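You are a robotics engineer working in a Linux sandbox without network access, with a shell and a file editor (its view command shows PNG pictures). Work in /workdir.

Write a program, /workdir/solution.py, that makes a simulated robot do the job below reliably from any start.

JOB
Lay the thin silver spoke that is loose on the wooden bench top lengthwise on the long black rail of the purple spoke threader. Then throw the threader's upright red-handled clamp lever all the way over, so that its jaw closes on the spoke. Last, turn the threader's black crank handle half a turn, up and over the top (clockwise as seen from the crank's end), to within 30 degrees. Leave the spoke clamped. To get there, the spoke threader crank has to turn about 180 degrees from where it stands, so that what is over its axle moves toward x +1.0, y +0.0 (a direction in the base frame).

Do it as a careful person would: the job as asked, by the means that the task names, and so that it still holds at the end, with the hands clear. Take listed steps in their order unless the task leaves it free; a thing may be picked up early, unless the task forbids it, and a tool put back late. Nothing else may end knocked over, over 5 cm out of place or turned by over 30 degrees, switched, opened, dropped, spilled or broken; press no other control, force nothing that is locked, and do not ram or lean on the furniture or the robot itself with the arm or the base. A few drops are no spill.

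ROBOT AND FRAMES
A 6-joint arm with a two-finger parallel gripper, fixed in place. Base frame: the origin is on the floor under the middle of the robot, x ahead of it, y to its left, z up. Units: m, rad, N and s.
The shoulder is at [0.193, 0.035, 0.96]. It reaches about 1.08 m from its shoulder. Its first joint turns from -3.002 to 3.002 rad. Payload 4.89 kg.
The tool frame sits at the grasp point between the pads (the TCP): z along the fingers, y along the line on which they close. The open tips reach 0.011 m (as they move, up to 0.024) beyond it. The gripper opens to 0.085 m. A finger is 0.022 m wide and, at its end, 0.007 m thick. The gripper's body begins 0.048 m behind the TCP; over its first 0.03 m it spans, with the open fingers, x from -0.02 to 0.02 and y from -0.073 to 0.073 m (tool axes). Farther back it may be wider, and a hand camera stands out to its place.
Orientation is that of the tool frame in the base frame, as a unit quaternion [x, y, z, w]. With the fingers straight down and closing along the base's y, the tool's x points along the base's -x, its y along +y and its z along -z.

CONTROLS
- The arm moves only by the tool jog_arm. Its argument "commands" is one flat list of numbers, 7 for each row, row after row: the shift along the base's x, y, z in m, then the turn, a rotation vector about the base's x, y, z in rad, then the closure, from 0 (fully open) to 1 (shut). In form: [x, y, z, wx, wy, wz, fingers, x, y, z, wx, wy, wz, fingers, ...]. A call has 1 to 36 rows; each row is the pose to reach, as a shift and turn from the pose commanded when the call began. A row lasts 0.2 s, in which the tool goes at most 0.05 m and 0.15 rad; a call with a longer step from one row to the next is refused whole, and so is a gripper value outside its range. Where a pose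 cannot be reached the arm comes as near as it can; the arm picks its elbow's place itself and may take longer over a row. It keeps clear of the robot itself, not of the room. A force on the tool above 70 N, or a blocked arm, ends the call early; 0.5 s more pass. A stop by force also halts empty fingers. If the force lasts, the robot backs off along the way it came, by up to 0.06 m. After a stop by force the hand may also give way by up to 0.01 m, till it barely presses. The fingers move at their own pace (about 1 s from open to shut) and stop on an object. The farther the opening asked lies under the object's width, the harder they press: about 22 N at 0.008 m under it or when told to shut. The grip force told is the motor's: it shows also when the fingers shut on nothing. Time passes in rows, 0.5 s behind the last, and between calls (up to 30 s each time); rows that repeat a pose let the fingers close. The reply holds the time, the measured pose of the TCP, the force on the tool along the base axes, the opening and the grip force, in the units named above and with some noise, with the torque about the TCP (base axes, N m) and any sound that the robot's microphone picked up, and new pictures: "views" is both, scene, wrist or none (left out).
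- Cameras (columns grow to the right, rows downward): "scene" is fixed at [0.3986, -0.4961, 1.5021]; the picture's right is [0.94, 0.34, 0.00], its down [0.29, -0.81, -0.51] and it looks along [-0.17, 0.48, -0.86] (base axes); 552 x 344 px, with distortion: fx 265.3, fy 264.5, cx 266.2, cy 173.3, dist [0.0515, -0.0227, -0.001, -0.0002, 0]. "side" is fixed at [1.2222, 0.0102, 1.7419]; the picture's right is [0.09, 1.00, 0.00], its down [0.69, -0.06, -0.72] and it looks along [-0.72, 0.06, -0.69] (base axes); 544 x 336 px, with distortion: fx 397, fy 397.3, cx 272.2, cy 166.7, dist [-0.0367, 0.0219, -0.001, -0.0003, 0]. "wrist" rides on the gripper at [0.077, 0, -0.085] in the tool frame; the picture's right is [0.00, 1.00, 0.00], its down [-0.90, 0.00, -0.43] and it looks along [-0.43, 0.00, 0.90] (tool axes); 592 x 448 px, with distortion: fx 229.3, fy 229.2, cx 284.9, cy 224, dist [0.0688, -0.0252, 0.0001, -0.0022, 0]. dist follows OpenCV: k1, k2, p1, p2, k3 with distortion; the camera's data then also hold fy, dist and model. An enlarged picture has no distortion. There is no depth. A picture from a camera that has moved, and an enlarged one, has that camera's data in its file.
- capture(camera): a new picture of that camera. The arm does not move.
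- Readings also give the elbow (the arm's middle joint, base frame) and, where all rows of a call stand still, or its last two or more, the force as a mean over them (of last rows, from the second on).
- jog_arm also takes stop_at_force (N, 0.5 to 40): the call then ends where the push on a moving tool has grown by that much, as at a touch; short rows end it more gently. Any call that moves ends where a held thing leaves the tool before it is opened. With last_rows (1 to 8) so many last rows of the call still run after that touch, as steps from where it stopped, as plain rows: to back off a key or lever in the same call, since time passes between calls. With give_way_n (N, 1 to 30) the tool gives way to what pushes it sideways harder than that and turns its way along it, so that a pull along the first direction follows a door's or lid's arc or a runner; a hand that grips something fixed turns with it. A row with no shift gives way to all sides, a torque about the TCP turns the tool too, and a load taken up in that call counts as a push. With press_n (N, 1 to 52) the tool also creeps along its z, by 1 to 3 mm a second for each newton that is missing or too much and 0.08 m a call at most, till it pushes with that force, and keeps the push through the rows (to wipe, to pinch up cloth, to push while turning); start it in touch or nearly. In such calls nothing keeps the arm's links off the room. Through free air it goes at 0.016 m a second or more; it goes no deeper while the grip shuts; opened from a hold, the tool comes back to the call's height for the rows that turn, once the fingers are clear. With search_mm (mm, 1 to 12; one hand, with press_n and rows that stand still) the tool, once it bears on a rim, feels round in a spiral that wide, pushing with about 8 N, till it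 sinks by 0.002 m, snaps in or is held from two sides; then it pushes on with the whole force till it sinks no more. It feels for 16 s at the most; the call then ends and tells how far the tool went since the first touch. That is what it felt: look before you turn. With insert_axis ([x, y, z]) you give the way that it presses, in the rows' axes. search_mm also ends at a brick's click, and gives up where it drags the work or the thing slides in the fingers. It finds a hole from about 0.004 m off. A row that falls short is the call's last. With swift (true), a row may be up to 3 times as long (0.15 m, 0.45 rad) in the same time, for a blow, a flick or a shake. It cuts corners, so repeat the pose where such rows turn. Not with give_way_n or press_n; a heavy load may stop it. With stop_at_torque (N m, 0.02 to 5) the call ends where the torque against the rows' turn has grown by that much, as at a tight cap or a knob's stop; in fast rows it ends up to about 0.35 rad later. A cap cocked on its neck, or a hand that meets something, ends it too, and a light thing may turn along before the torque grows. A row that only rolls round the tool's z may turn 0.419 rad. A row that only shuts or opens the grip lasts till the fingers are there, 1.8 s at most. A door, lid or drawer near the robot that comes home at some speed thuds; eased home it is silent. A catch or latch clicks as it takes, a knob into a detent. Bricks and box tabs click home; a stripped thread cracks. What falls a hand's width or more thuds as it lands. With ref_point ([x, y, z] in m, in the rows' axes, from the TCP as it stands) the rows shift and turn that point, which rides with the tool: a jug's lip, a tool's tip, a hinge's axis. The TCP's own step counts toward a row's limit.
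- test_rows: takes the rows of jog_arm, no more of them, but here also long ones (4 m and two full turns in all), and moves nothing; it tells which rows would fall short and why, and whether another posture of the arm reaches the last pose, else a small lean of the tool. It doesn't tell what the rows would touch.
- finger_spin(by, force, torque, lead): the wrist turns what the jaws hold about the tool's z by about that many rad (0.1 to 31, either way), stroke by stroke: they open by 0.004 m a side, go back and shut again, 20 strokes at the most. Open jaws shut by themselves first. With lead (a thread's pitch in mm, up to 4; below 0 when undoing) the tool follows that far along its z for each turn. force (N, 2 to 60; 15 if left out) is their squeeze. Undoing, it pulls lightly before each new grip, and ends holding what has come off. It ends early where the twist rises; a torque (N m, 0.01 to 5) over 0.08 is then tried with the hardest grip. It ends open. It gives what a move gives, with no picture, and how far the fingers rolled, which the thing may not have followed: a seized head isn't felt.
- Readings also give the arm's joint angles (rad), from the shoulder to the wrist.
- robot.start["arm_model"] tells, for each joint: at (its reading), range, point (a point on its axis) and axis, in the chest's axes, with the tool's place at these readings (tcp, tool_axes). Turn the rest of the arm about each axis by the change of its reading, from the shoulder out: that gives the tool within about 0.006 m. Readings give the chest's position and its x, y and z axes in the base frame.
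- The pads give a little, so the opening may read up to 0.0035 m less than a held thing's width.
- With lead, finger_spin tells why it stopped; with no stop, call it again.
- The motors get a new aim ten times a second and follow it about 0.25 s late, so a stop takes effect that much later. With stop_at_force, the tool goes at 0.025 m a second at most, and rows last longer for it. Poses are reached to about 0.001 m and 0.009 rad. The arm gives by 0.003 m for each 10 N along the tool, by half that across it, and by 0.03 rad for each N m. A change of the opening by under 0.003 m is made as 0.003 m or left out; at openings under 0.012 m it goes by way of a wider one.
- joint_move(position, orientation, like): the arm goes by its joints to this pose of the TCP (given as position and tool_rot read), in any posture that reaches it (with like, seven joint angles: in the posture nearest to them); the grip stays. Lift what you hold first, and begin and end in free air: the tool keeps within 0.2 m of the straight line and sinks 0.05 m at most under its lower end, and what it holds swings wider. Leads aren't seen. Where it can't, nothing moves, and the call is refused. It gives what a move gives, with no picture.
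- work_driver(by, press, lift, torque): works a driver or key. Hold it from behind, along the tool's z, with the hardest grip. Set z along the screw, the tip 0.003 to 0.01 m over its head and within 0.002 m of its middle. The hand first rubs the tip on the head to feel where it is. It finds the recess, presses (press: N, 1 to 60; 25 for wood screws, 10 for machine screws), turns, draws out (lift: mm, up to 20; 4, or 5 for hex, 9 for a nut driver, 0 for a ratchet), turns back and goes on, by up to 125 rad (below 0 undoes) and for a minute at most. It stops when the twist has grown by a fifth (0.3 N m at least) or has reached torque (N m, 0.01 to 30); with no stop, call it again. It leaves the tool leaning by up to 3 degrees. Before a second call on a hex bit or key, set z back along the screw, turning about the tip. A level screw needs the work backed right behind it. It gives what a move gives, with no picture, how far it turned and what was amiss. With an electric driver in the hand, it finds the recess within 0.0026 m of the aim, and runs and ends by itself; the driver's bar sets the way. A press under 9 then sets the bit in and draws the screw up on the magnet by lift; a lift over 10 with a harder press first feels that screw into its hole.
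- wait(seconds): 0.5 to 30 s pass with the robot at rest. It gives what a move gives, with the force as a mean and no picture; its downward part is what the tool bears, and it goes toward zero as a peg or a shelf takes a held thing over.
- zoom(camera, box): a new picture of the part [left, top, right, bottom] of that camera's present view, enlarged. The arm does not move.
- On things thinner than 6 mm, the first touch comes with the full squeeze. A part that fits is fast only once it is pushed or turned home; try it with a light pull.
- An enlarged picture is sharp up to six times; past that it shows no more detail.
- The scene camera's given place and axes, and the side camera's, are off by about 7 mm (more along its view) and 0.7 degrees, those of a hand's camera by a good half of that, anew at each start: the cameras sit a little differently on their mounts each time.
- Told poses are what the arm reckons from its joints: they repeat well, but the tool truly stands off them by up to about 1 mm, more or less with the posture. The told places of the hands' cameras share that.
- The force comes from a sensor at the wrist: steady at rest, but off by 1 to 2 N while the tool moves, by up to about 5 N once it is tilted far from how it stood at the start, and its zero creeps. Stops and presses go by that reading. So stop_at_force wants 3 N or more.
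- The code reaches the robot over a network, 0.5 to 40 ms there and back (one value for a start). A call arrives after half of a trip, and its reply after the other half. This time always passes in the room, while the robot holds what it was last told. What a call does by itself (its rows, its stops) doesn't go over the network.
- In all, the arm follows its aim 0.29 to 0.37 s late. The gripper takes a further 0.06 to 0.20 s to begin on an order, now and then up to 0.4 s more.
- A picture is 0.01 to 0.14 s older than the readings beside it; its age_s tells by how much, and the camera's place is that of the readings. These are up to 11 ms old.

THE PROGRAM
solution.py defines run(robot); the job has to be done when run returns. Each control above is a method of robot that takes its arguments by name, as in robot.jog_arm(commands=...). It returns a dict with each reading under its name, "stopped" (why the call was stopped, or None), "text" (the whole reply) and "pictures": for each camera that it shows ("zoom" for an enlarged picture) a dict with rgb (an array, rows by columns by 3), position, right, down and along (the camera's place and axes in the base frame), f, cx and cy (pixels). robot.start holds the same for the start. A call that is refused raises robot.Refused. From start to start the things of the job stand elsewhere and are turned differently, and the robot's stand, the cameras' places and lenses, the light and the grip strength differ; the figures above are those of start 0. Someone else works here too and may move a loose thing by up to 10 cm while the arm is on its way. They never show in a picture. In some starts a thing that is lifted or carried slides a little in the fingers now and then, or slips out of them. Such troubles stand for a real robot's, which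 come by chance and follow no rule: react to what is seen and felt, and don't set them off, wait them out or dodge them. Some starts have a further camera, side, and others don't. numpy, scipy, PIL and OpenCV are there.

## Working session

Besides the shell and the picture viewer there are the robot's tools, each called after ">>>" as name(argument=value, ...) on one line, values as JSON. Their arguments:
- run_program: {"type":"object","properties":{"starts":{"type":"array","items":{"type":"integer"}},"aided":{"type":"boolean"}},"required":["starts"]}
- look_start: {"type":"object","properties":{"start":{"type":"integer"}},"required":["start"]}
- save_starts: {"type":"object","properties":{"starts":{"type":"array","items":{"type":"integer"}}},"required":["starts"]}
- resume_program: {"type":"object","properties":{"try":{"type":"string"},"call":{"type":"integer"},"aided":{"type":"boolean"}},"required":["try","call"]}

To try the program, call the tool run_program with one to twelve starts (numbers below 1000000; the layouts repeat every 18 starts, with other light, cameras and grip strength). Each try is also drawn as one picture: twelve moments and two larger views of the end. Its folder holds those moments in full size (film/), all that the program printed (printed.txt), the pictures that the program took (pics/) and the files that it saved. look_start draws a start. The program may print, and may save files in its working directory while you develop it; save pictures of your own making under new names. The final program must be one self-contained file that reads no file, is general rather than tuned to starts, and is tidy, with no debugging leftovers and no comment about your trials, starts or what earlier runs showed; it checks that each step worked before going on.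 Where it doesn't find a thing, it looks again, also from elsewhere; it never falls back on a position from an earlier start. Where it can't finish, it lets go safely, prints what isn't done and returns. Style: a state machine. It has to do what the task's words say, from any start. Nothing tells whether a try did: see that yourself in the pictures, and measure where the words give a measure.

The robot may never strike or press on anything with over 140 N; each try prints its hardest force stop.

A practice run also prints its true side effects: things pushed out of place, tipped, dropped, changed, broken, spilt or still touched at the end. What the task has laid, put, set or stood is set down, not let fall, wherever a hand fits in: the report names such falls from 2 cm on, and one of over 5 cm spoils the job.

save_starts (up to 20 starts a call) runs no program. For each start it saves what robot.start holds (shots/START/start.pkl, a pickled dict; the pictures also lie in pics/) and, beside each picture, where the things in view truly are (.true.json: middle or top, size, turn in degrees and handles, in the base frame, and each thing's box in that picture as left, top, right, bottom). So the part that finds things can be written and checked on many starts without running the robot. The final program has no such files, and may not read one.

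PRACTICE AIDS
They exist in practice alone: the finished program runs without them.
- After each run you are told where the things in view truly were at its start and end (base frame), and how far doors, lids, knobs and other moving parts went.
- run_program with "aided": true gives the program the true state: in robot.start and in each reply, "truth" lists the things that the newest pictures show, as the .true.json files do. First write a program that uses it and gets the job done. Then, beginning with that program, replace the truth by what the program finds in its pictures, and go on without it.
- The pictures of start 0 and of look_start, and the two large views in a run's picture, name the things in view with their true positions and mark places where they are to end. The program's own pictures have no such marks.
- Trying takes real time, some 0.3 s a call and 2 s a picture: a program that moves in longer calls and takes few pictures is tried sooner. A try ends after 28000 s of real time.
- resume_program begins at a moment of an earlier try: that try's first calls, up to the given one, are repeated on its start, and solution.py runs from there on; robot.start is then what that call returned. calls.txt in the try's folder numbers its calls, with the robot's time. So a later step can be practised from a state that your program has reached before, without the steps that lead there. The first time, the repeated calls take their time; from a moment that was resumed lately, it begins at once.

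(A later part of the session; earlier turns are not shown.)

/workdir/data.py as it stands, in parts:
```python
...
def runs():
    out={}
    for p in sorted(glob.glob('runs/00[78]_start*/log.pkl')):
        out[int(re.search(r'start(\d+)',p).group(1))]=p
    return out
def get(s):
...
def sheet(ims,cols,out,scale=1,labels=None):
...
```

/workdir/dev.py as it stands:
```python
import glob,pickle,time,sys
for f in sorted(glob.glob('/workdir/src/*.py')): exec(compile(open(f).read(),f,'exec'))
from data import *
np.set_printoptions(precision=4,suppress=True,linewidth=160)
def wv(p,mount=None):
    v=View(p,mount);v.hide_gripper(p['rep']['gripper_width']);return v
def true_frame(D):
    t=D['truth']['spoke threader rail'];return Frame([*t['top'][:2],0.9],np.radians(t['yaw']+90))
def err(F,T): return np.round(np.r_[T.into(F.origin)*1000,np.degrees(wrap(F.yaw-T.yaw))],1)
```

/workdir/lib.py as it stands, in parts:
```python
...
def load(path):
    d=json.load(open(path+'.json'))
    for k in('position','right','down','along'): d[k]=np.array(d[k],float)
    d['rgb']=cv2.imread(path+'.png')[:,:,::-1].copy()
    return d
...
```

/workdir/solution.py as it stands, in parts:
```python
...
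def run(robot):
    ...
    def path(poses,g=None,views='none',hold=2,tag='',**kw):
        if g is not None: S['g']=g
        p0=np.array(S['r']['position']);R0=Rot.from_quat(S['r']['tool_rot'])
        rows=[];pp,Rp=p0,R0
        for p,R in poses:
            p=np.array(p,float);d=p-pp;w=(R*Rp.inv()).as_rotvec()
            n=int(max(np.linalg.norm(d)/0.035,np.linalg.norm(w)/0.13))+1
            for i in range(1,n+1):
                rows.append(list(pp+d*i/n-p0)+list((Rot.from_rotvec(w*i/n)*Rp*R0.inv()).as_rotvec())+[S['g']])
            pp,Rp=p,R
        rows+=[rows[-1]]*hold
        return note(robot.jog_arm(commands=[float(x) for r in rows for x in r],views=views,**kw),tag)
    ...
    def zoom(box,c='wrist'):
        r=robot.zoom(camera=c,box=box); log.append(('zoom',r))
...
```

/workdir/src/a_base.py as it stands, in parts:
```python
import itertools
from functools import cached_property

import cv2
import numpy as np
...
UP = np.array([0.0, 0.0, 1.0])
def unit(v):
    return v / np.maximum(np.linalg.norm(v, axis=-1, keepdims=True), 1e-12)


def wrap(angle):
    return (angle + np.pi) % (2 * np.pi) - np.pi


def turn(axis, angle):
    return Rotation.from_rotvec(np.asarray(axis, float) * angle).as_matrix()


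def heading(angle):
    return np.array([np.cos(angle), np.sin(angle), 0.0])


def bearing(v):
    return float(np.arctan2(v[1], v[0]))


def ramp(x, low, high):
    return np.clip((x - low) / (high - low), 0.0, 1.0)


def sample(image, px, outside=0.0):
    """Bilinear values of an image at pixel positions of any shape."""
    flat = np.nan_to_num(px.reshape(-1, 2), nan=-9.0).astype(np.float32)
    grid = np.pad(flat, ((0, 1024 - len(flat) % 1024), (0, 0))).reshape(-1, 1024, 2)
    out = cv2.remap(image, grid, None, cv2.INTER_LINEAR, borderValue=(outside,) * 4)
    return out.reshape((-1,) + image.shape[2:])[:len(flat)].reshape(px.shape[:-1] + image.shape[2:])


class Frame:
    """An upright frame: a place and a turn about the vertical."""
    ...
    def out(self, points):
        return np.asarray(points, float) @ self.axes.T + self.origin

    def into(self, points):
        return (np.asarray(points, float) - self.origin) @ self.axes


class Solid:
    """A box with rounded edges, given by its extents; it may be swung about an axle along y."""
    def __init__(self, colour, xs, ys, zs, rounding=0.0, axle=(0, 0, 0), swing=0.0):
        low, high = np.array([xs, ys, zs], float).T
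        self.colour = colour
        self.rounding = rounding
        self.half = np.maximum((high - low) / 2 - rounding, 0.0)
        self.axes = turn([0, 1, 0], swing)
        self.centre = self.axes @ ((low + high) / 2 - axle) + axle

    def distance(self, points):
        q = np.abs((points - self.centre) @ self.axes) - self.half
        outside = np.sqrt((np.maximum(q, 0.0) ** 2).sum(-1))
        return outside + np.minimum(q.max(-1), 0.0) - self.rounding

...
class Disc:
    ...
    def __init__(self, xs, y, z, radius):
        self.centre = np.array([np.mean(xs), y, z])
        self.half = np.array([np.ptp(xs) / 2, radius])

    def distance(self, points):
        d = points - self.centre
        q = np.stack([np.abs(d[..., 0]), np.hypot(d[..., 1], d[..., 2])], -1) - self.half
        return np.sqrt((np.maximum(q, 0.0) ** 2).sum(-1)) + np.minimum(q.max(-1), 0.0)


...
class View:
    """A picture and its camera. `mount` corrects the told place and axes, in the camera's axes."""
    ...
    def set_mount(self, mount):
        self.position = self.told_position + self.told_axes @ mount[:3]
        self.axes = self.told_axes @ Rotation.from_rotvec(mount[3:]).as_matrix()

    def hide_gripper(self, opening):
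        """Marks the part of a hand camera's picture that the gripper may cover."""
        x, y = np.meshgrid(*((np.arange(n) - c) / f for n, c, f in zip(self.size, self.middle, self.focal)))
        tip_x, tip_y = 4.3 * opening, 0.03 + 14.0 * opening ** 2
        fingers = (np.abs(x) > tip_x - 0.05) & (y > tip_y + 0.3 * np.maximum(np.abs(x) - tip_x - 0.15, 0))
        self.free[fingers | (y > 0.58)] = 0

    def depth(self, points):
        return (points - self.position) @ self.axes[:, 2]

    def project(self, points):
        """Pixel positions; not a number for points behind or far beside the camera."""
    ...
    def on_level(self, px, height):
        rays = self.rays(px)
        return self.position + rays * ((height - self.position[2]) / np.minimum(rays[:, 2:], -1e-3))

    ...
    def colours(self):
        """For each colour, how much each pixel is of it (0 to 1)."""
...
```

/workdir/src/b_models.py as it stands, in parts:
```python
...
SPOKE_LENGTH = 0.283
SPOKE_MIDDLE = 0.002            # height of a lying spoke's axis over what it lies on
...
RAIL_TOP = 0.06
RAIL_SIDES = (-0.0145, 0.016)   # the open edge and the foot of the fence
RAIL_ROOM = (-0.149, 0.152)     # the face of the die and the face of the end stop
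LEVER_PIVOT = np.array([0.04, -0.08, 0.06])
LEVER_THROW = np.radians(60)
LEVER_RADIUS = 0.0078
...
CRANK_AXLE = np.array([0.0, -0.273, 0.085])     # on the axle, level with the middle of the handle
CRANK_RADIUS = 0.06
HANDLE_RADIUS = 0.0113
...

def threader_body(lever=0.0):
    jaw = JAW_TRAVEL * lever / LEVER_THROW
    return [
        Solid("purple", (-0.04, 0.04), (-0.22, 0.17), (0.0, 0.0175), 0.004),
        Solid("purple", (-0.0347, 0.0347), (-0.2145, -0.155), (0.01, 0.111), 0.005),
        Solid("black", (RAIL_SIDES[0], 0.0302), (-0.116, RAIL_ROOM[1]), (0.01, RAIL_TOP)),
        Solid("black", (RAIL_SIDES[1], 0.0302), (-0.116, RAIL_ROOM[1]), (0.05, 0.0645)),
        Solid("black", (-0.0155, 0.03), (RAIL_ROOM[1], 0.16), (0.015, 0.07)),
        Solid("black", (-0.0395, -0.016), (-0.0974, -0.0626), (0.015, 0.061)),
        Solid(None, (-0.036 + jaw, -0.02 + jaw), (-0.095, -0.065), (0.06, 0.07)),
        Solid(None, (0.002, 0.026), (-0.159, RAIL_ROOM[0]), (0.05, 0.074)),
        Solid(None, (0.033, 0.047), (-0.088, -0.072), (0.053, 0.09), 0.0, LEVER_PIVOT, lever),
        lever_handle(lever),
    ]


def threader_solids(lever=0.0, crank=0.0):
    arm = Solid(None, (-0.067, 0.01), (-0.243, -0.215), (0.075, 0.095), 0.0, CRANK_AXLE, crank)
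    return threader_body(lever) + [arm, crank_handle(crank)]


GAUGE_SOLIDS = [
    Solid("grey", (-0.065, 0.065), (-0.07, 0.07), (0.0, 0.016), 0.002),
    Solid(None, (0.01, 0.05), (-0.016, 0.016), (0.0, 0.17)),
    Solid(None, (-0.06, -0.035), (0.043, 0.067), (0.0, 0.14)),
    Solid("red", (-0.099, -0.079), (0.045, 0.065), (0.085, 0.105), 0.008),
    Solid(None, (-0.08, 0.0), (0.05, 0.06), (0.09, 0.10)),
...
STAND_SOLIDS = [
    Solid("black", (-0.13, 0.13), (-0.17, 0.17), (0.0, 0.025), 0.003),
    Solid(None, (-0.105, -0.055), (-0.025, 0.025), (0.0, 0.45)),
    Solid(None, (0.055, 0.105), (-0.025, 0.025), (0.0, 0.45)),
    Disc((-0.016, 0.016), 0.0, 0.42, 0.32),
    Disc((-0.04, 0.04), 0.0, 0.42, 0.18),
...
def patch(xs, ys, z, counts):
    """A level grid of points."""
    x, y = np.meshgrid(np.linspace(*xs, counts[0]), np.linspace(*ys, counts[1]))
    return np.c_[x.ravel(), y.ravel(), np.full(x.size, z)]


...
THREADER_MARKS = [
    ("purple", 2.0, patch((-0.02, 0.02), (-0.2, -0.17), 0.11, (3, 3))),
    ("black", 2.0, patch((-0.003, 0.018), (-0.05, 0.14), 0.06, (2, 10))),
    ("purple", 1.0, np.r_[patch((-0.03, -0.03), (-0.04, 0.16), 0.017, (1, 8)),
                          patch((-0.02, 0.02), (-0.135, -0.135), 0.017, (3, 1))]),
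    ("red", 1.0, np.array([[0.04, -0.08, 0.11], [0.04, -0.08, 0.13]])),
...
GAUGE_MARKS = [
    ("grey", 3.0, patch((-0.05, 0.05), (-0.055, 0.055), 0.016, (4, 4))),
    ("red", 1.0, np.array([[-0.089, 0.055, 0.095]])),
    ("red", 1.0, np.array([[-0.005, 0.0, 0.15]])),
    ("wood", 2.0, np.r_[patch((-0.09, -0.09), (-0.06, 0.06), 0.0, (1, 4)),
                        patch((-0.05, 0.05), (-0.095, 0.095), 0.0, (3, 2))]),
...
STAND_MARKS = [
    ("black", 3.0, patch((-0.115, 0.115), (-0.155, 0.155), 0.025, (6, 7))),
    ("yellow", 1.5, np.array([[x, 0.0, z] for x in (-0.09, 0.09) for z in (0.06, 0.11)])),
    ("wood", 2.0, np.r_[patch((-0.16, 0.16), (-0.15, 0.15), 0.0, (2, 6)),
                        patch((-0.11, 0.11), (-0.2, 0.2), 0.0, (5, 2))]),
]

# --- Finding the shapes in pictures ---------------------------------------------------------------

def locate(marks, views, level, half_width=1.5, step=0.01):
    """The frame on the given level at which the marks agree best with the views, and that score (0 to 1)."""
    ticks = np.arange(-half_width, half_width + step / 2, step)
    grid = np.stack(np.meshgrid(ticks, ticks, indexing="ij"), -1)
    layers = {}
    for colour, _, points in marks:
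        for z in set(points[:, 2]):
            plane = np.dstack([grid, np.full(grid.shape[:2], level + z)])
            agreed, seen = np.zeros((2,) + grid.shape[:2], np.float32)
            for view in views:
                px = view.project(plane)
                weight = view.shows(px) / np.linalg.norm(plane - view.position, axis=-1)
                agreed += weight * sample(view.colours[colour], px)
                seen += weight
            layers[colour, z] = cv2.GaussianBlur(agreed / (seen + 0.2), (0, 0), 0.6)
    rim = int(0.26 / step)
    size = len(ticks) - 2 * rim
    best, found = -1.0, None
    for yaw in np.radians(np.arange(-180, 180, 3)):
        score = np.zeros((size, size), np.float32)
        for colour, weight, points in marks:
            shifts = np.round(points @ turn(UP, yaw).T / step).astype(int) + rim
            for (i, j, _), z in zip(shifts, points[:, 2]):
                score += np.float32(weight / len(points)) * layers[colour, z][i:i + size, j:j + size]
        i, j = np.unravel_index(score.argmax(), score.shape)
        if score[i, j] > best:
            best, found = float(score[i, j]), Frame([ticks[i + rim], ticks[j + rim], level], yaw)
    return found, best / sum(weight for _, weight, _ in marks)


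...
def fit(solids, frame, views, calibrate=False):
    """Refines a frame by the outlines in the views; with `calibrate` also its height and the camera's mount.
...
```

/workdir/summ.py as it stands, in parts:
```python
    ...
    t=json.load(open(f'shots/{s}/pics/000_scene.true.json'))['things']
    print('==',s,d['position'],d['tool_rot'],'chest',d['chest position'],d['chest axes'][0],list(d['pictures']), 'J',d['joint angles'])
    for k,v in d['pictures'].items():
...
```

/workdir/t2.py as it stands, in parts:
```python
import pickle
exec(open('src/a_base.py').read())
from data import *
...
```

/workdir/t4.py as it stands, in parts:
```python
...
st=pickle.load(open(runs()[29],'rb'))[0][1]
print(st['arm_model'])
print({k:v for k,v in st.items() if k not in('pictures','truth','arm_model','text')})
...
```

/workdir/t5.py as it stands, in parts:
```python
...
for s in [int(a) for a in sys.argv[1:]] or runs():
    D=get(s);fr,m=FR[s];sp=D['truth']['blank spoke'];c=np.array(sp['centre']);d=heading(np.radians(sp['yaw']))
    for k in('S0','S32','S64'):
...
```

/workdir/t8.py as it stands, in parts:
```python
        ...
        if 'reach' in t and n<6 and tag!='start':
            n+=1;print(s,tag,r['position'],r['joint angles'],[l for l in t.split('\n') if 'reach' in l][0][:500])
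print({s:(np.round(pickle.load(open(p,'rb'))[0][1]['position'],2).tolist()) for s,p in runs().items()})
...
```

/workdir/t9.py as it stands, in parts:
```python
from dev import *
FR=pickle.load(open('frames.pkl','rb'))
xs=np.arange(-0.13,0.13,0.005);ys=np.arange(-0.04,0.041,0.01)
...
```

```bash
cd /workdir && python - <<'E'
p='src/a_base.py';s=open(p).read()
s=s.replace("import itertools\nfrom functools","import itertools\nfrom collections import Counter\nfrom enum import Enum\nfrom functools")
s=s.replace("""        self.centre = self.axes @ ((low + high) / 2 - axle) + axle
""","""        self.centre = self.axes @ ((low + high) / 2 - axle) + axle
        self.extent = np.abs(self.axes) @ self.half + rounding
""")
s=s.replace("""        self.half = np.array([np.ptp(xs) / 2, radius])
""","""        self.half = np.array([np.ptp(xs) / 2, radius])
        self.extent = self.half[[0, 1, 1]]
""")
open(p,'w').write(s)
p='src/b_models.py';s=open(p).read()
s=s.replace("""    Solid(None, (-0.105, -0.055), (-0.025, 0.025), (0.0, 0.45)),
    Solid(None, (0.055, 0.105), (-0.025, 0.025), (0.0, 0.45)),""","""    Solid(None, (-0.125, -0.06), (-0.04, 0.04), (0.0, 0.45)),
    Solid(None, (0.06, 0.125), (-0.04, 0.04), (0.0, 0.45)),""")
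s=s.replace("for x in (-0.09, 0.09) for z in (0.06, 0.11)","for x in (-0.098, 0.098) for z in (0.06, 0.11, 0.16)")
s=s.replace("""    size = len(ticks) - 2 * rim
""","""    size = len(ticks) - 2 * rim
    beyond_robot = np.linalg.norm(grid[rim:-rim, rim:-rim], axis=-1) > 0.35
""")
s=s.replace("""        i, j = np.unravel_index(score.argmax(), score.shape)""","""        i, j = np.unravel_index((score * beyond_robot).argmax(), score.shape)""")
s+='''

def handle_angle(handle, angles, frame, views):
    """The angle at which a handle's shape covers its colour best in the views, and how well (0 to 1)."""
    merits = []
    for angle in angles:
        solid = handle(angle)
        run, radius = solid.axes[:, solid.half.argmax()], solid.rounding
        spine = frame.out(solid.centre + np.linspace(-1, 1, 9)[:, None] * solid.half.max() * run)
        contrasts = []
        for view in views:
            side = radius * unit(np.cross(frame.axes @ run, spine - view.position))
            px = view.project(spine + np.array([-1.5, -0.6, 0.0, 0.6, 1.5])[:, None, None] * side)
            if view.shows(px).all():
                colour = sample(view.colours[solid.colour], px)
                contrasts.append(colour[1:4].mean() - colour[[0, 4]].mean())
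        merits.append(np.sum(contrasts) / max(len(contrasts), 2))
    merits = np.array(merits)
    peak = merits.argmax()
    weights = np.maximum(merits - 0.8 * merits[peak], 1e-9) * (np.abs(angles - angles[peak]) < 0.2)
    return float(np.average(angles, weights=weights)), float(merits[peak])
'''
open(p,'w').write(s)
E
cat > src/c_spoke.py <<'E'


# --- Finding the spoke ----------------------------------------------------------------------------

class Sighting:
    """A thin silver line, as seen from one place and drawn on one level."""

    def __init__(self, eye, ends, closed, hook, shown, contrast):
        self.eye = eye
        self.ends = ends
        self.closed = closed        # for each end: the line is seen to stop there, and isn't just hidden
        self.hook = hook            # for each end: how much silver lies beside it
        self.shown = shown          # the length that clearly shows, less its gaps
        self.contrast = contrast
        self.run = unit(ends[1] - ends[0])
        self.merit = min(shown, 2 * SPOKE_LENGTH - shown) / SPOKE_LENGTH * ramp(contrast, 0.0, 0.2)

    def toward(self, direction):
        """The same, with its ends in the order of the direction."""
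        way = 1 if self.run @ direction > 0 else -1
        return Sighting(self.eye, self.ends[::way], self.closed[::way], self.hook[::way], self.shown, self.contrast)


class Chart:
    """How silvery a level looks from one camera place, one cell to the millimetre."""

    CELL = 0.001
    FLANK = 4.5                     # cells from a line's middle to the ground beside it

    def __init__(self, views, centre, half_width):
        self.eye = views[0].position
        self.corner = centre - [half_width, half_width, 0.0]
        size = 4 * int(half_width / self.CELL / 2)
        ticks = (np.arange(0, size, 4) + 1.5) * self.CELL
        cells = np.stack(np.broadcast_arrays(ticks, ticks[:, None], 0.0), -1) + self.corner
        silver, usable = np.zeros((2, size, size), np.float32)
        for view in sorted(views, key=lambda v: v.focal[0]):
            px = cv2.resize(view.project(cells).astype(np.float32), (size, size))
            shown = view.shows(px)
            silver[shown] = sample(view.silver, px[shown])
            usable[shown] = cv2.resize(view.depth(cells), (size, size))[shown] < 0.0025 * view.focal[0]
        ground = cv2.medianBlur(np.uint8(np.clip(silver * 200, 0, 255)), 15) / 200
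        self.usable = cv2.erode(usable * (ground < 0.45), np.ones((9, 9)))
        self.silver = cv2.GaussianBlur(silver, (0, 0), 0.7)

    def sightings(self):
        """All silver lines that aren't too long for the spoke, the most like it first."""
        found = [self.follow(*line) for line in self.lines()]
        found = [s for s in found if s and np.linalg.norm(s.ends[1] - s.ends[0]) < 1.4 * SPOKE_LENGTH]
        return sorted(found, key=lambda s: -s.merit)

    def ridge(self, points, normals):
        """By how much the points are more silvery than the ground on both sides of them."""
        left, right = (sample(self.silver, points + side * self.FLANK * normals) for side in (-1, 1))
        return sample(self.silver, points) - np.maximum(left, right)

    def lines(self, count=10):
        """Straight lines that many thin ridges lie on, each as a point and a direction in cells."""
        smooth = cv2.GaussianBlur(self.silver, (0, 0), 1.6)
        xx, yy, xy = (cv2.Sobel(smooth, cv2.CV_32F, *order) / 4 for order in ((2, 0), (0, 2), (1, 1)))
        y, x = np.nonzero((xx + yy < 0) & (np.hypot(xx - yy, 2 * xy) > 0.006) & (self.usable > 0))
        points, across = np.c_[x, y].astype(float), 0.5 * np.arctan2(-2 * xy[y, x], (yy - xx)[y, x])
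        weights = ramp(self.ridge(points, np.c_[np.cos(across), np.sin(across)]), 0.04, 0.2)
        middle = len(self.silver) / 2
        for _ in range(count):
            points, across, weights = points[weights > 0], across[weights > 0], weights[weights > 0]
            best = (15.0, None, None)
            for angle in np.radians(np.arange(0, 180, 0.5)):
                near, normal = np.abs(np.sin(across - angle)) < 0.2, heading(angle)[:2]
                offsets = np.round((points[near] - middle) @ normal + 2 * middle).astype(int)
                votes = np.convolve(np.bincount(offsets, weights[near], 3), [1, 1, 1], "same")
                if votes.max() > best[0]:
                    best = (votes.max(), normal, votes.argmax() - 2 * middle)
            _, normal, offset = best
            if normal is None:
                return
            yield middle + normal * offset, normal[::-1] * [-1, 1]
            weights = weights * (np.abs((points - middle) @ normal - offset) > 3)

    def follow(self, point, run):
        """The stretch of a line along which the ridge shows."""
        steps = np.arange(-len(self.silver), len(self.silver)) * 1.0
        shifts = np.arange(-2, 2.1, 0.5)
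        for _ in range(3):
            normal = run[::-1] * [1, -1]
            line = point + steps[:, None] * run
            strip = ndimage.uniform_filter1d(self.ridge(line[:, None] + shifts[:, None] * normal, normal), 5, 0)
            usable = sample(self.usable, line) > 0.99
            ridge = strip[:, 2:-2].max(1) * usable
            shows = ramp(ridge, 0.04, 0.1)
            total = np.r_[0.0, np.cumsum(np.where(usable, shows - 0.5, -0.05))]
            last = int((total - np.minimum.accumulate(total)).argmax())
            first = int(total[:last + 1].argmin())
            if last - first < 15:
                return None
            part = slice(first, last)
            slope, shift = np.polyfit(steps[part], shifts[strip[part].argmax(1)], 1, w=shows[part] + 1e-3)
            point, run = point + shift * normal, unit(run + slope * normal)
        ends = point + (steps[[first, last - 1]] + [1.0, -1.0])[:, None] * run
        return Sighting(self.eye, np.c_[ends * self.CELL, np.zeros(2)] + self.corner,
                        np.array([usable[max(first - 4, 0):first].all(), usable[last:last + 4].all()]),
                        np.array([self.beside(ends[0], -run), self.beside(ends[1], run)]),
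                        2 * (total[last] - total[first]) * self.CELL, float(np.median(ridge[part][usable[part]])))

    def beside(self, end, outward):
        """How much more silvery one side of a line's end is than the other."""
        along, across = np.meshgrid(np.arange(-5.0, 6.0), np.arange(3.0, 7.0))
        sides = [sample(self.silver, end + along[..., None] * outward + across[..., None] * outward[::-1] * [s, -s])
                 for s in (-1, 1)]
        return float(ndimage.uniform_filter1d(np.abs((sides[0] - sides[1]).mean(0)), 3).max())


def along(ends, count):
    return np.linspace(ends[0], ends[1], count)


def triangulate(first, second, level):
    """The spoke's ends, hooked head first, that two sightings agree on; None where they don't."""
    pair = first, second.toward(first.run)
    closed = np.array([s.closed for s in pair])

    def ends(x):
        run = heading(x[3]) * np.cos(x[4]) + UP * np.sin(x[4])
        return x[:3] + np.outer([-0.5, 0.5], run) * SPOKE_LENGTH

    def misses(x):
        """How far each sighted end lies beside the spoke, and beyond its end."""
        aside, beyond = [], []
        for s in pair:
            rays = ends(x) - s.eye
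            drawn = s.eye + rays * (s.ends[:, 2:] - s.eye[2]) / rays[:, 2:]
            run = unit(drawn[1] - drawn[0])
            aside.append(np.cross(run, s.ends - drawn)[:, 2])
            beyond.append((s.ends - drawn) @ run * [-1, 1])
        return np.array(aside), np.where(closed, beyond, np.maximum(beyond, 0))

    def misfit(x, slack):
        aside, beyond = misses(x)
        beyond = beyond.ravel() / 0.002
        return np.r_[aside.ravel() / 0.001, np.sign(beyond) * np.sqrt(2 * np.log1p(beyond ** 2 / 2)),
                     (x[2] - level - SPOKE_MIDDLE) / slack, x[4] * 0.1 / slack]

    guesses = [np.r_[s.ends[i] + (0.5 - i) * SPOKE_LENGTH * s.run, bearing(s.run), 0.0] for s in pair for i in (0, 1)]
    flat, free = (min((least_squares(misfit, guess, x_scale=0.01, args=(slack,), max_nfev=30) for guess in guesses),
                      key=lambda result: result.cost) for slack in (0.0005, 0.03))
    x = flat.x if flat.cost < free.cost + 6 else free.x
    aside, beyond = misses(x)
    met = closed & (np.abs(beyond) < 0.007)
    if np.abs(aside).max() > 0.004 or beyond.min(0).max() > 0.015 or met.sum() < 2:
        return None
    head_first = (met * (np.array([s.hook for s in pair]) - 0.2) * [1, -1]).sum() > 0
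    return ends(x) if head_first else ends(x)[::-1]
E
cat > src/d_arm.py <<'E'


# --- The arm --------------------------------------------------------------------------------------
# A pose is the TCP's x, y, z and the tool's yaw, tilt and lean. With all three angles at zero the
# fingers point down and close along y, and the hand's camera is on the side toward -x.

DOWN = np.diag([-1.0, 1.0, -1.0])
FULL_OPENING = 0.085
TIP_REACH = 0.0236              # of nearly shut fingers beyond the TCP
CAMERA_PLACE = np.array([0.077, 0.0, -0.085])
CAMERA_AXES = np.array([[0.0, 1.0, 0.0], [-0.9, 0.0, -0.43], [-0.43, 0.0, 0.9]]).T


class Halt(Exception):
    """The job cannot go on."""


def pose_at(position, yaw, tilt=0.0, lean=0.0):
    return np.r_[position, yaw, tilt, lean]


def raised(pose, by):
    return pose + np.r_[0.0, 0.0, by, 0.0, 0.0, 0.0]


def tool_axes(poses):
    axes = Rotation.from_euler("ZYX", poses.reshape(-1, 6)[:, 3:]).as_matrix() @ DOWN
    return axes.reshape(poses.shape[:-1] + (3, 3))


def hand_balls(opening, hold=None):
    """Balls (x, y, z, radius in the tool's frame) that fill the hand, and the spoke held `hold` from its end."""
    y = opening / 2
    tip = TIP_REACH - 0.013 * ramp(opening, 0.04, FULL_OPENING) - 0.005
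    finger = [(-0.007, y + 0.0035, tip, 0.005), (0.007, y + 0.0035, tip, 0.005), (0.0, y + 0.004, tip - 0.018, 0.011),
              (0.0, y + 0.014, tip - 0.045, 0.017), (0.0, 0.046, -0.062, 0.026)]
    balls = finger + [(x, -y, z, r) for x, y, z, r in finger]
    balls += [(0.0, 0.0, z, 0.048) for z in (-0.105, -0.15, -0.2, -0.25)]
    balls += [(0.05, 0.0, -0.105, 0.018), (0.08, 0.0, -0.095, 0.024)]
    if hold is not None:
        balls += [(x, 0.0, TIP_REACH - SPOKE_MIDDLE, 0.003) for x in np.linspace(hold - SPOKE_LENGTH, hold, 15)]
    return np.array(balls)


class Arm:
    """Moves the tool through poses and takes pictures with its camera."""

    ROW_SHIFT, ROW_TURN = 0.035, 0.12
    WRIST_BACK, WRIST_INWARD, WRIST_ASIDE = 0.242, 0.1, 0.13
    STRETCH, ROLL = (0.3, 0.8), 3.0

    def __init__(self, robot):
        self.robot = robot
        self.reply = robot.start
        self.closure = 0.0
        self.mount = np.zeros(6)
        self.shoulder = np.add(robot.start["chest position"], robot.start["arm_model"]["point"][0])

    @property
    def opening(self):
        return self.reply["gripper_width"]

    @property
    def pose(self):
        axes = Rotation.from_quat(self.reply["tool_rot"]).as_matrix() @ DOWN
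        pose = np.r_[self.reply["position"], Rotation.from_matrix(axes).as_euler("ZYX")]
        joints = self.reply["joint angles"]
        pose[3] += 2 * np.pi * np.round((joints[0] - joints[-1] - pose[3]) / (2 * np.pi))
        return pose

    def posture(self, poses):
        """The two wrist housings' places, the last joint's angle and the margin to the arm's limits."""
        axes = tool_axes(poses)
        back = poses[..., :3] - self.WRIST_BACK * axes[..., 2] - self.shoulder
        radius = np.maximum(np.hypot(back[..., 0], back[..., 1]), 0.14)
        swivel = np.arctan2(back[..., 1], back[..., 0]) - np.arcsin(self.WRIST_ASIDE / radius)
        left = np.stack([-np.sin(swivel), np.cos(swivel), 0 * swivel], -1)
        outward = unit(np.cross(axes[..., 2], left))
        near = back - self.WRIST_INWARD * outward
        far = near - self.WRIST_ASIDE * left
        roll = np.arctan2((outward * axes[..., 1]).sum(-1), -(outward * axes[..., 0]).sum(-1))
        roll = swivel - poses[..., 3] + wrap(roll - swivel + poses[..., 3])
        stretch = np.linalg.norm(far, axis=-1)
        margin = np.minimum.reduce([stretch - self.STRETCH[0], self.STRETCH[1] - stretch, radius - 0.25,
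                                    0.1 * (self.ROLL - np.abs(roll))])
        return np.stack([near, far], -2) + self.shoulder, roll, margin

    def unwound(self, poses):
        """The same poses with the yaw counted so that the last joint is nearest the middle of its range."""
        poses = np.array(poses, float)
        roll = self.posture(poses)[1]
        poses[..., 3] += roll - wrap(roll)
        return poses

    def follow(self, *poses, pace=1.0, **options):
        """Goes through the poses in straight lines; tells whether it got to the last one unstopped."""
        trail, last = [], self.pose
        for pose in poses:
            step = pose - last
            rows = max(np.linalg.norm(step[:3]) / self.ROW_SHIFT, np.linalg.norm(step[3:]) / self.ROW_TURN) / pace
            trail += list(np.linspace(last, pose, int(rows) + 2)[1:])
            last = pose
        for first in range(0, len(trail), 34):
            part, here = np.array(trail[first:first + 34]), self.pose
            part = np.r_[part, part[-1:], part[-1:]]
            turns = Rotation.from_matrix(tool_axes(part) @ tool_axes(here).T).as_rotvec()
            rows = np.c_[part[:, :3] - here[:3], turns, np.full(len(part), self.closure)]
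            self.reply = self.robot.jog_arm(commands=rows.ravel().tolist(), views="none", **options)
            miss = self.pose - part[-1]
            if self.reply["stopped"] or np.linalg.norm(miss[:3]) > 0.01 or np.linalg.norm(miss[3:]) > 0.06:
                return False
        return True

    def touch_down(self, depth):
        """Sinks slowly by up to `depth`; tells the TCP's height where it met something, else None."""
        self.follow(raised(self.pose, -depth), stop_at_force=4)
        if not self.reply["stopped"]:
            return None
        height = self.pose[2]
        self.follow(raised(self.pose, 0.0011))
        return height

    def grip(self, opening):
        self.closure = float(np.clip(1 - opening / FULL_OPENING, 0.0, 1.0))
        self.reply = self.robot.jog_arm(commands=[0, 0, 0, 0, 0, 0, self.closure] * 3, views="none")

    def look(self, points=None):
        """Views from the hand: the whole picture, and enlarged ones of the part that holds the points."""
        whole = View(self.robot.capture(camera="wrist")["pictures"]["wrist"], self.mount)
        views = [whole]
        px = np.empty((0, 2)) if points is None else whole.project(points)
        px = np.clip(px[np.isfinite(px).all(1)], 0, whole.size * [1, 0.8])
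        if len(px):
            low, span = px.min(0), np.ptp(px, axis=0)
            tile = np.round(whole.size * max(1 / 3, (span / whole.size).max() / 2)).astype(int)
            places = [[a, a + s - t] if s > t else [a + (s - t) / 2] for a, s, t in zip(low, span, tile)]
            for corner in itertools.product(*places):
                corner = np.clip(corner, 0, whole.size - tile).astype(int)
                reply = self.robot.zoom(camera="wrist", box=np.r_[corner, corner + tile].tolist())
                views.append(View(reply["pictures"]["zoom"], self.mount))
        for view in views:
            view.hide_gripper(self.opening)
        return views


# --- The bench, and ways across it ----------------------------------------------------------------

BENCH_HEIGHT = 0.9              # nominal; the pictures and the first touch set it right
LOOK_HEIGHT = 0.36              # of the TCP over the bench
CARRY_HEIGHT = 0.035            # of the spoke over what it was lifted from
ROOMY = 0.04


class Bench:
    """What is known of the bench: its level, the things fixed on it and where its top is bare."""

    CELL = 0.01

    def __init__(self, arm):
        self.arm = arm
        self.level = BENCH_HEIGHT
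        self.things = {}
        self.bare_map = np.ones((301, 301), np.float32)
        self.random = np.random.default_rng(0)

    def set_level(self, level):
        self.level = level
        for frame, _ in self.things.values():
            frame.origin[2] = level

    def map_bare_top(self, views):
        ticks = (np.arange(len(self.bare_map)) - len(self.bare_map) // 2) * self.CELL
        cells = np.stack(np.broadcast_arrays(ticks, ticks[:, None], self.level), -1)
        wood, seen = np.zeros((2,) + self.bare_map.shape, np.float32)
        for view in views:
            px = view.project(cells)
            wood += view.shows(px) * sample(view.colours["wood"], px)
            seen += view.shows(px)
        self.bare_map = cv2.GaussianBlur(wood / np.maximum(seen, 1), (0, 0), 1.0)

    def bare(self, points):
        """How surely there is bare wood under the points (0 to 1)."""
        return sample(self.bare_map, points[..., :2] / self.CELL + len(self.bare_map) // 2)

    def gap(self, points, far=0.1):
        """Distance from the points to the nearest thing, up to `far`."""
        gaps = np.full(points.shape[:-1], far)
        for frame, solids in self.things.values():
            local = frame.into(points)
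            low = np.min([s.centre - s.extent for s in solids], 0) - far
            high = np.max([s.centre + s.extent for s in solids], 0) + far
            near = ((local > low) & (local < high)).all(-1)
            local = local[near]
            gaps[near] = np.minimum.reduce([gaps[near]] + [s.distance(local) for s in solids])
        return gaps

    def in_sight(self, eyes, points):
        """Whether no thing stands between the eyes and the points."""
        rays = eyes - points
        return (self.gap(points + np.linspace(0.04, 1, 50).reshape((-1,) + (1,) * rays.ndim) * rays, 0.01) > 0).all(0)

    def clearance(self, poses, opening, hold=None):
        """The least gap between the things and the wrist, hand and held spoke; below 0 also out of reach."""
        balls = hand_balls(opening, hold)
        wrists, _, margin = self.arm.posture(poses)
        centres = poses[..., None, :3] + balls[:, :3] @ np.swapaxes(tool_axes(poses), -1, -2)
        gaps = self.gap(np.concatenate([centres, wrists], -2)) - np.r_[balls[:, 3], 0.06, 0.06]
        return np.where(margin > 0, gaps.min(-1), margin)

    def way(self, start, goal, opening, hold=None):
        """Poses that lead clear of the things to the goal, or None. A spoke is kept low and over the bench."""
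        def trail(vias, steps):
            ends = np.ones((len(vias), 1, 1))
            knots = np.concatenate([start * ends, vias, goal * ends], 1)
            return np.linspace(knots[:, :-1], knots[:, 1:], steps, axis=2).reshape(len(vias), -1, 6)

        def cost(vias):
            poses = trail(vias, 16)
            moves, poses = np.diff(poses, axis=1), poses[:, 1:]
            lengths = np.linalg.norm(moves * [1, 1, 1, 0.1, 0.1, 0.1], axis=-1)
            clear, height = self.clearance(poses, opening, hold), poses[..., 2] - self.level
            trouble = 10 * ramp(clear, ROOMY, 0.0) ** 2 + 200 * ramp(clear, 0.004, -0.02)
            if hold is None:
                trouble += 10 * ramp(height, 0.16, 0.1) * np.linalg.norm(moves[..., :2], axis=-1) / (lengths + 1e-6)
            else:
                spoke = poses[..., None, :3] + tool_axes(poses)[..., None, :, 0] * (hold - np.c_[[0, 0.14, 0.28]])
                trouble += 40 * height + 4 * (1 - self.bare(spoke)).mean(-1)
            return (lengths * (1 + trouble)).sum(1)

        top = max(start[2], goal[2])
        vias = np.array([np.linspace(start, goal, 4)[1:3]]
                        + [[raised(start, z - start[2]), raised(goal, z - goal[2])] for z in (top, top + 0.1)])
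        least = min(0.004, self.clearance(np.array([start, goal]), opening, hold).min() - 0.002)
        for spread in (0.15, 0.1, 0.1, 0.06, 0.04, 0.02, 0.0):
            vias = vias[np.argsort(cost(vias))[:8]]
            if hold is None and self.clearance(trail(vias[:1], 40), opening).min() > 0.75 * ROOMY:
                break
            noise = self.random.normal(size=(150, 2, 6)) * spread * [1, 1, 0.3, 6, 0, 0]
            vias = np.r_[vias, vias[self.random.integers(len(vias), size=150)] + noise]
            vias[..., 2] = np.maximum(vias[..., 2], min(start[2], goal[2]))
        passable = self.clearance(trail(vias[:8], 80), opening, hold).min(1) > least
        return [*vias[passable.argmax()], goal] if passable.any() else None

    def travel(self, goal):
        """Takes the empty hand to a pose; tells whether it got there."""
        goal = self.arm.unwound(goal)
        for _ in range(3):
            way = self.way(self.arm.pose, goal, self.arm.opening)
            if way is None or self.arm.posture(goal)[2] < 0:
                return False
            if self.arm.follow(*way):
                return True
            if self.arm.reply["stopped"]:
                raise Halt("the arm met something on its way")
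        return False

    def lookout(self, azimuth, radius=0.44, swing=0.0, tilt=-0.2):
        """A pose for looking down on the bench, by its direction and distance from the shoulder."""
        place = self.arm.shoulder + radius * heading(azimuth)
        return pose_at(np.r_[place[:2], self.level + LOOK_HEIGHT], azimuth + swing, tilt)

    def best_lookout(self, points, used):
        """The pose from which the points show best, away from the camera places used before."""
        azimuth = bearing(points.mean(0) - self.arm.shoulder)
        poses = self.arm.unwound([self.lookout(azimuth + aside, *rest) for aside, *rest in itertools.product(
            np.linspace(-0.5, 0.5, 7), (0.44, 0.52, 0.6, 0.68), (-0.8, 0.0, 0.8), (-0.25, 0.0))])
        poses = poses[self.clearance(poses, FULL_OPENING) > 0.75 * ROOMY]
        if not len(poses):
            raise Halt("there is no room to look from")
        axes = tool_axes(poses)
        eyes = poses[:, :3] + axes @ CAMERA_PLACE
        rays = points - eyes[:, None]
        x, y, z = np.moveaxis(rays @ axes @ CAMERA_AXES, -1, 0)
        framed = ramp(np.abs(x / z), 1.1, 0.7) * ramp(y / z, -0.9, -0.7) * ramp(y / z, 0.15, -0.05)
        merit = (framed * self.in_sight(eyes[:, None], points) - np.linalg.norm(rays, axis=-1)).mean(1)
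        for eye in used:
            merit -= ramp(np.linalg.norm(eyes - eye, axis=1), 0.18, 0.1)
        return poses[merit.argmax()]
E
cat > src/e_job.py <<'E'


# --- The job --------------------------------------------------------------------------------------

class State(Enum):
    FIND_THREADER = "find_threader"
    MEASURE_THREADER = "measure_threader"
    SURVEY = "survey"
    FIND_SPOKE = "find_spoke"
    PICK = "pick"
    CARRY = "carry"
    LAY = "lay"
    THROW_LEVER = "throw_lever"
    TURN_CRANK = "turn_crank"
    FINAL_CHECK = "final_check"
    DONE = "done"


STEPS = ("laying the spoke on the rail", "closing the clamp on the spoke", "turning the crank half a turn")
SEEN_HOLDS = (0.045, 0.098)     # distances from the TCP at which the hand's camera sees the held spoke's end
BEST_HOLD = 0.08
RAIL_HOVER = 0.032              # of the spoke over the rail, so that it passes over the jaw
LEVER_HOME = np.radians(54)     # from here on the lever is past its dead point and all the way over
CRANK_TOLERANCE = np.radians(10)


class Job:
    """The state machine: each state does one step, checks it and names the next state."""

    def __init__(self, robot):
        self.robot = robot
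        self.arm = Arm(robot)
        self.bench = Bench(self.arm)
        self.visits = Counter()
        self.steps_done = 0
        self.threader = None
        self.room_views = []        # from the fixed cameras
        self.wide_views = []        # from the hand
        self.sightings = []         # of the spoke since it last moved, one list for each camera place
        self.eyes = []              # those camera places
        self.spoke = None           # its ends, head first, as last seen or expected
        self.hold = None            # from the TCP to the held spoke's end on the camera's side
        self.head_held = False
        self.turned_round = False
        self.lever = self.crank = self.crank_start = 0.0

    def run(self):
        state = State.FIND_THREADER
        try:
            while state is not State.DONE:
                self.visits[state] += 1
                limit = 15 if state in (State.FIND_SPOKE, State.PICK, State.CARRY, State.LAY) else 4
                if self.visits[state] > limit:
                    raise Halt(f"{limit} tries at the step {state.value} weren't enough")
                state = getattr(self, state.value)()
            print("Done: the spoke is clamped on the rail and the crank has made its half turn.")
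        except (Halt, self.robot.Refused) as trouble:
            print(f"Stopped, as {trouble}. Not done: {'; '.join(STEPS[self.steps_done:])}.")
            self.let_go()

    # The states

    def find_threader(self):
        """Finds the threader roughly, looking round with the hand where the first pictures don't show it."""
        pictures = self.robot.start["pictures"]
        if self.arm.opening < FULL_OPENING - 0.005:
            self.arm.grip(FULL_OPENING)
        self.room_views = [View(pictures[name]) for name in ("scene", "side") if name in pictures]
        self.wide_views += self.arm.look()
        azimuths = list(np.radians([-30, -65, 5, 40, 75]))
        while True:
            if self.visits[State.FIND_THREADER] == 1 or len(azimuths) < 2:
                frame, score = locate(THREADER_MARKS, self.room_views + self.wide_views, self.bench.level)
                if score > (0.58 if azimuths else 0.5):
                    self.threader = frame
                    self.note_threader()
                    return State.MEASURE_THREADER
            if not azimuths:
                raise Halt("the threader is nowhere to be seen")
            if self.bench.travel(self.bench.lookout(azimuths.pop(0), radius=0.4)):
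                self.wide_views += self.arm.look()
                self.room_views[0] = View(self.robot.capture(camera="scene")["pictures"]["scene"])

    def measure_threader(self):
        """Fits the threader's shape to close views, which also tells how the camera sits on its mount."""
        middle = self.threader.out(patch((-0.04, 0.04), (-0.2, 0.06), 0.06, (2, 2)))
        looks = [self.arm.look(middle) for pose in self.threader_lookouts() if self.bench.travel(pose)]
        self.wide_views += [look[0] for look in looks]
        views = sum(looks, [])
        if len(looks) < 2:
            return State.FIND_THREADER
        frame, mount, share = fit(threader_solids(), self.threader, views, calibrate=True)
        if share < 0.35:
            return State.FIND_THREADER
        self.threader, self.arm.mount = frame, mount
        self.note_threader()
        self.bench.set_level(frame.origin[2])
        self.read_handles(views)
        self.crank_start = self.crank
        if self.lever > np.radians(20):
            raise Halt("the clamp isn't open")
        return State.SURVEY

    def survey(self):
        """Looks along the bench for the spoke and for the tall things that the hand has to avoid."""
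        outward = self.threader.origin - self.arm.shoulder
        onward = np.sign(np.cross(outward, self.threader.axes[:, 1])[2])
        rounds = ((0, 32, 64), (96, 48, 16, -16, -48), (-32, 8, 40, 80), (72, 24))
        self.forget_sightings()
        for angle in rounds[self.visits[State.SURVEY] - 1]:
            pose = self.bench.lookout(bearing(outward) + onward * np.radians(angle))
            if self.bench.travel(pose):
                ahead = Frame(np.r_[pose[:2], self.bench.level + SPOKE_MIDDLE], pose[3])
                self.sight_spoke(ahead.out(patch((-0.1, 0.25), (-0.25, 0.25), 0.0, (2, 2))), 0.5)
        for view in self.wide_views:
            view.set_mount(self.arm.mount)
        for name, marks, solids, least in (("gauge", GAUGE_MARKS, GAUGE_SOLIDS, 0.52),
                                           ("stand", STAND_MARKS, STAND_SOLIDS, 0.45)):
            frame, score = locate(marks, self.room_views + self.wide_views, self.bench.level)
            if score > least and np.linalg.norm(frame.origin - self.threader.origin) > 0.2:
                self.bench.things[name] = fit(solids, frame, self.wide_views)[0], solids
        self.bench.map_bare_top(self.wide_views)
        self.spoke = None
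        return State.FIND_SPOKE

    def find_spoke(self):
        if not self.locate_spoke():
            print("The spoke doesn't show where it was expected; looking over the whole bench.")
            return State.SURVEY
        if not self.lies_on_rail():
            return State.PICK
        self.steps_done = 1
        return State.THROW_LEVER

    def pick(self):
        """Pinches the spoke with the finger tips, after a last look from just above it."""
        grasp = self.choose_grasp()
        self.forget_sightings()
        if grasp is None:
            raise Halt("there is no room for the fingers at the spoke")
        pose, opening, hold, head_held = grasp
        self.arm.grip(opening)
        if not (self.bench.travel(raised(pose, 0.16)) and self.arm.follow(raised(pose, 0.026))):
            return State.FIND_SPOKE
        sighting, view = self.sight_between_fingers(pose[2] - TIP_REACH + SPOKE_MIDDLE)
        end = pose[:3] - hold * heading(pose[3])
        if sighting is None or hold < SEEN_HOLDS[1] and (
                not sighting.closed[0] or np.linalg.norm((sighting.ends[0] - end)[:2]) > 0.02):
            print("The spoke isn't where it was seen; looking again.")
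            return State.FIND_SPOKE
        step = (pose[:3] - sighting.ends[0]) @ sighting.run
        pose[:2] = (sighting.ends[0] + sighting.run * step)[:2]
        pose[3] += wrap(bearing(sighting.run) - pose[3])
        self.arm.follow(raised(pose, 0.01 + 0.008))
        touch = self.arm.touch_down(0.03)
        flat = np.abs(self.spoke[:, 2] - self.bench.level - SPOKE_MIDDLE).max() < 0.002
        if touch and flat and abs(touch - pose[2]) < 0.014:
            self.arm.mount[:3] += view.told_axes[2] * (touch - TIP_REACH - self.bench.level)
            self.bench.set_level(touch - TIP_REACH)
        self.arm.grip(0.0)
        if not self.holding():
            print("The fingers shut on nothing; looking again.")
            self.arm.grip(opening)
            self.arm.follow(raised(self.arm.pose, 0.05))
            return State.FIND_SPOKE
        self.hold, self.head_held = (step if sighting.closed[0] else hold), head_held
        return State.CARRY

    def carry(self):
        """Carries the spoke low over the bench to the rail's open side; lays it down there if the hold is poor."""
        over_rail = self.spoke[:, 2].min() > self.bench.level + RAIL_TOP - 0.005
        if not self.carry_through(raised(self.arm.pose, CARRY_HEIGHT)):
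            return self.lose_spoke()
        suits = self.measure_hold() and (self.head_held or self.turned_round or over_rail)
        height = RAIL_TOP + RAIL_HOVER if suits and over_rail else CARRY_HEIGHT
        way = None
        for flipped in (True, False) if not suits and not self.head_held else (False,):
            goal = self.rail_pose(0.0 if suits and over_rail else -0.11, height, 0.0, flipped)
            if way is None and self.bench.clearance(goal, 0.0, self.hold) > 0.004:
                way = self.bench.way(self.arm.pose, goal, 0.0, self.hold)
        if way is None:
            raise Halt("there is no clear way to carry the spoke")
        if not self.carry_through(*way):
            return self.lose_spoke()
        if suits:
            return State.LAY
        print("This hold doesn't suit the rail; laying the spoke down to take it anew.")
        self.turned_round = True
        self.set_down(0.03)
        return State.FIND_SPOKE

    def lay(self):
        """Lifts the spoke over the rail, sets it between the die and the end stop, and lowers it."""
        aside = self.threader.into(self.arm.pose[:3])[0]
        hover = RAIL_TOP + RAIL_HOVER
        if not self.carry_through(self.rail_pose(0.7 * aside, hover, 0.015), self.rail_pose(0.0, hover, 0.015)):
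            return self.lose_spoke()
        if not self.measure_hold():
            if not self.carry_through(self.rail_pose(-0.11, hover, 0.015), self.rail_pose(-0.11, CARRY_HEIGHT, 0.015)):
                return self.lose_spoke()
            print("The spoke has slid in the fingers; laying it down to take it anew.")
            self.set_down(0.03)
            return State.FIND_SPOKE
        if not self.carry_through(self.rail_pose(0.0, RAIL_TOP + 0.02), self.rail_pose(0.0, RAIL_TOP + 0.008)):
            return self.lose_spoke()
        self.set_down(0.01)
        return State.FIND_SPOKE

    def throw_lever(self):
        """Pushes the lever over along its arc with the shut fingers."""
        self.arm.grip(0.0)
        end = LEVER_THROW + np.radians(3 * self.visits[State.THROW_LEVER])
        poses = self.lever_poses(np.linspace(self.lever - np.radians(12), end, 16))
        if not self.bench.travel(raised(poses[0], 0.06)):
            raise Halt("the hand cannot get to the lever")
        if self.arm.follow(poses[0], stop_at_force=6):
            self.arm.follow(*poses[1:], stop_at_force=40)
        back = self.arm.pose + np.r_[self.threader.axes @ [-0.01, 0.0, 0.03], 0.0, 0.0, 0.0]
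        self.arm.follow(back, raised(back, 0.06))
        self.look_at_handles()
        if self.lever < LEVER_HOME:
            print(f"The lever stands at {np.degrees(self.lever):.0f} degrees; pushing it again.")
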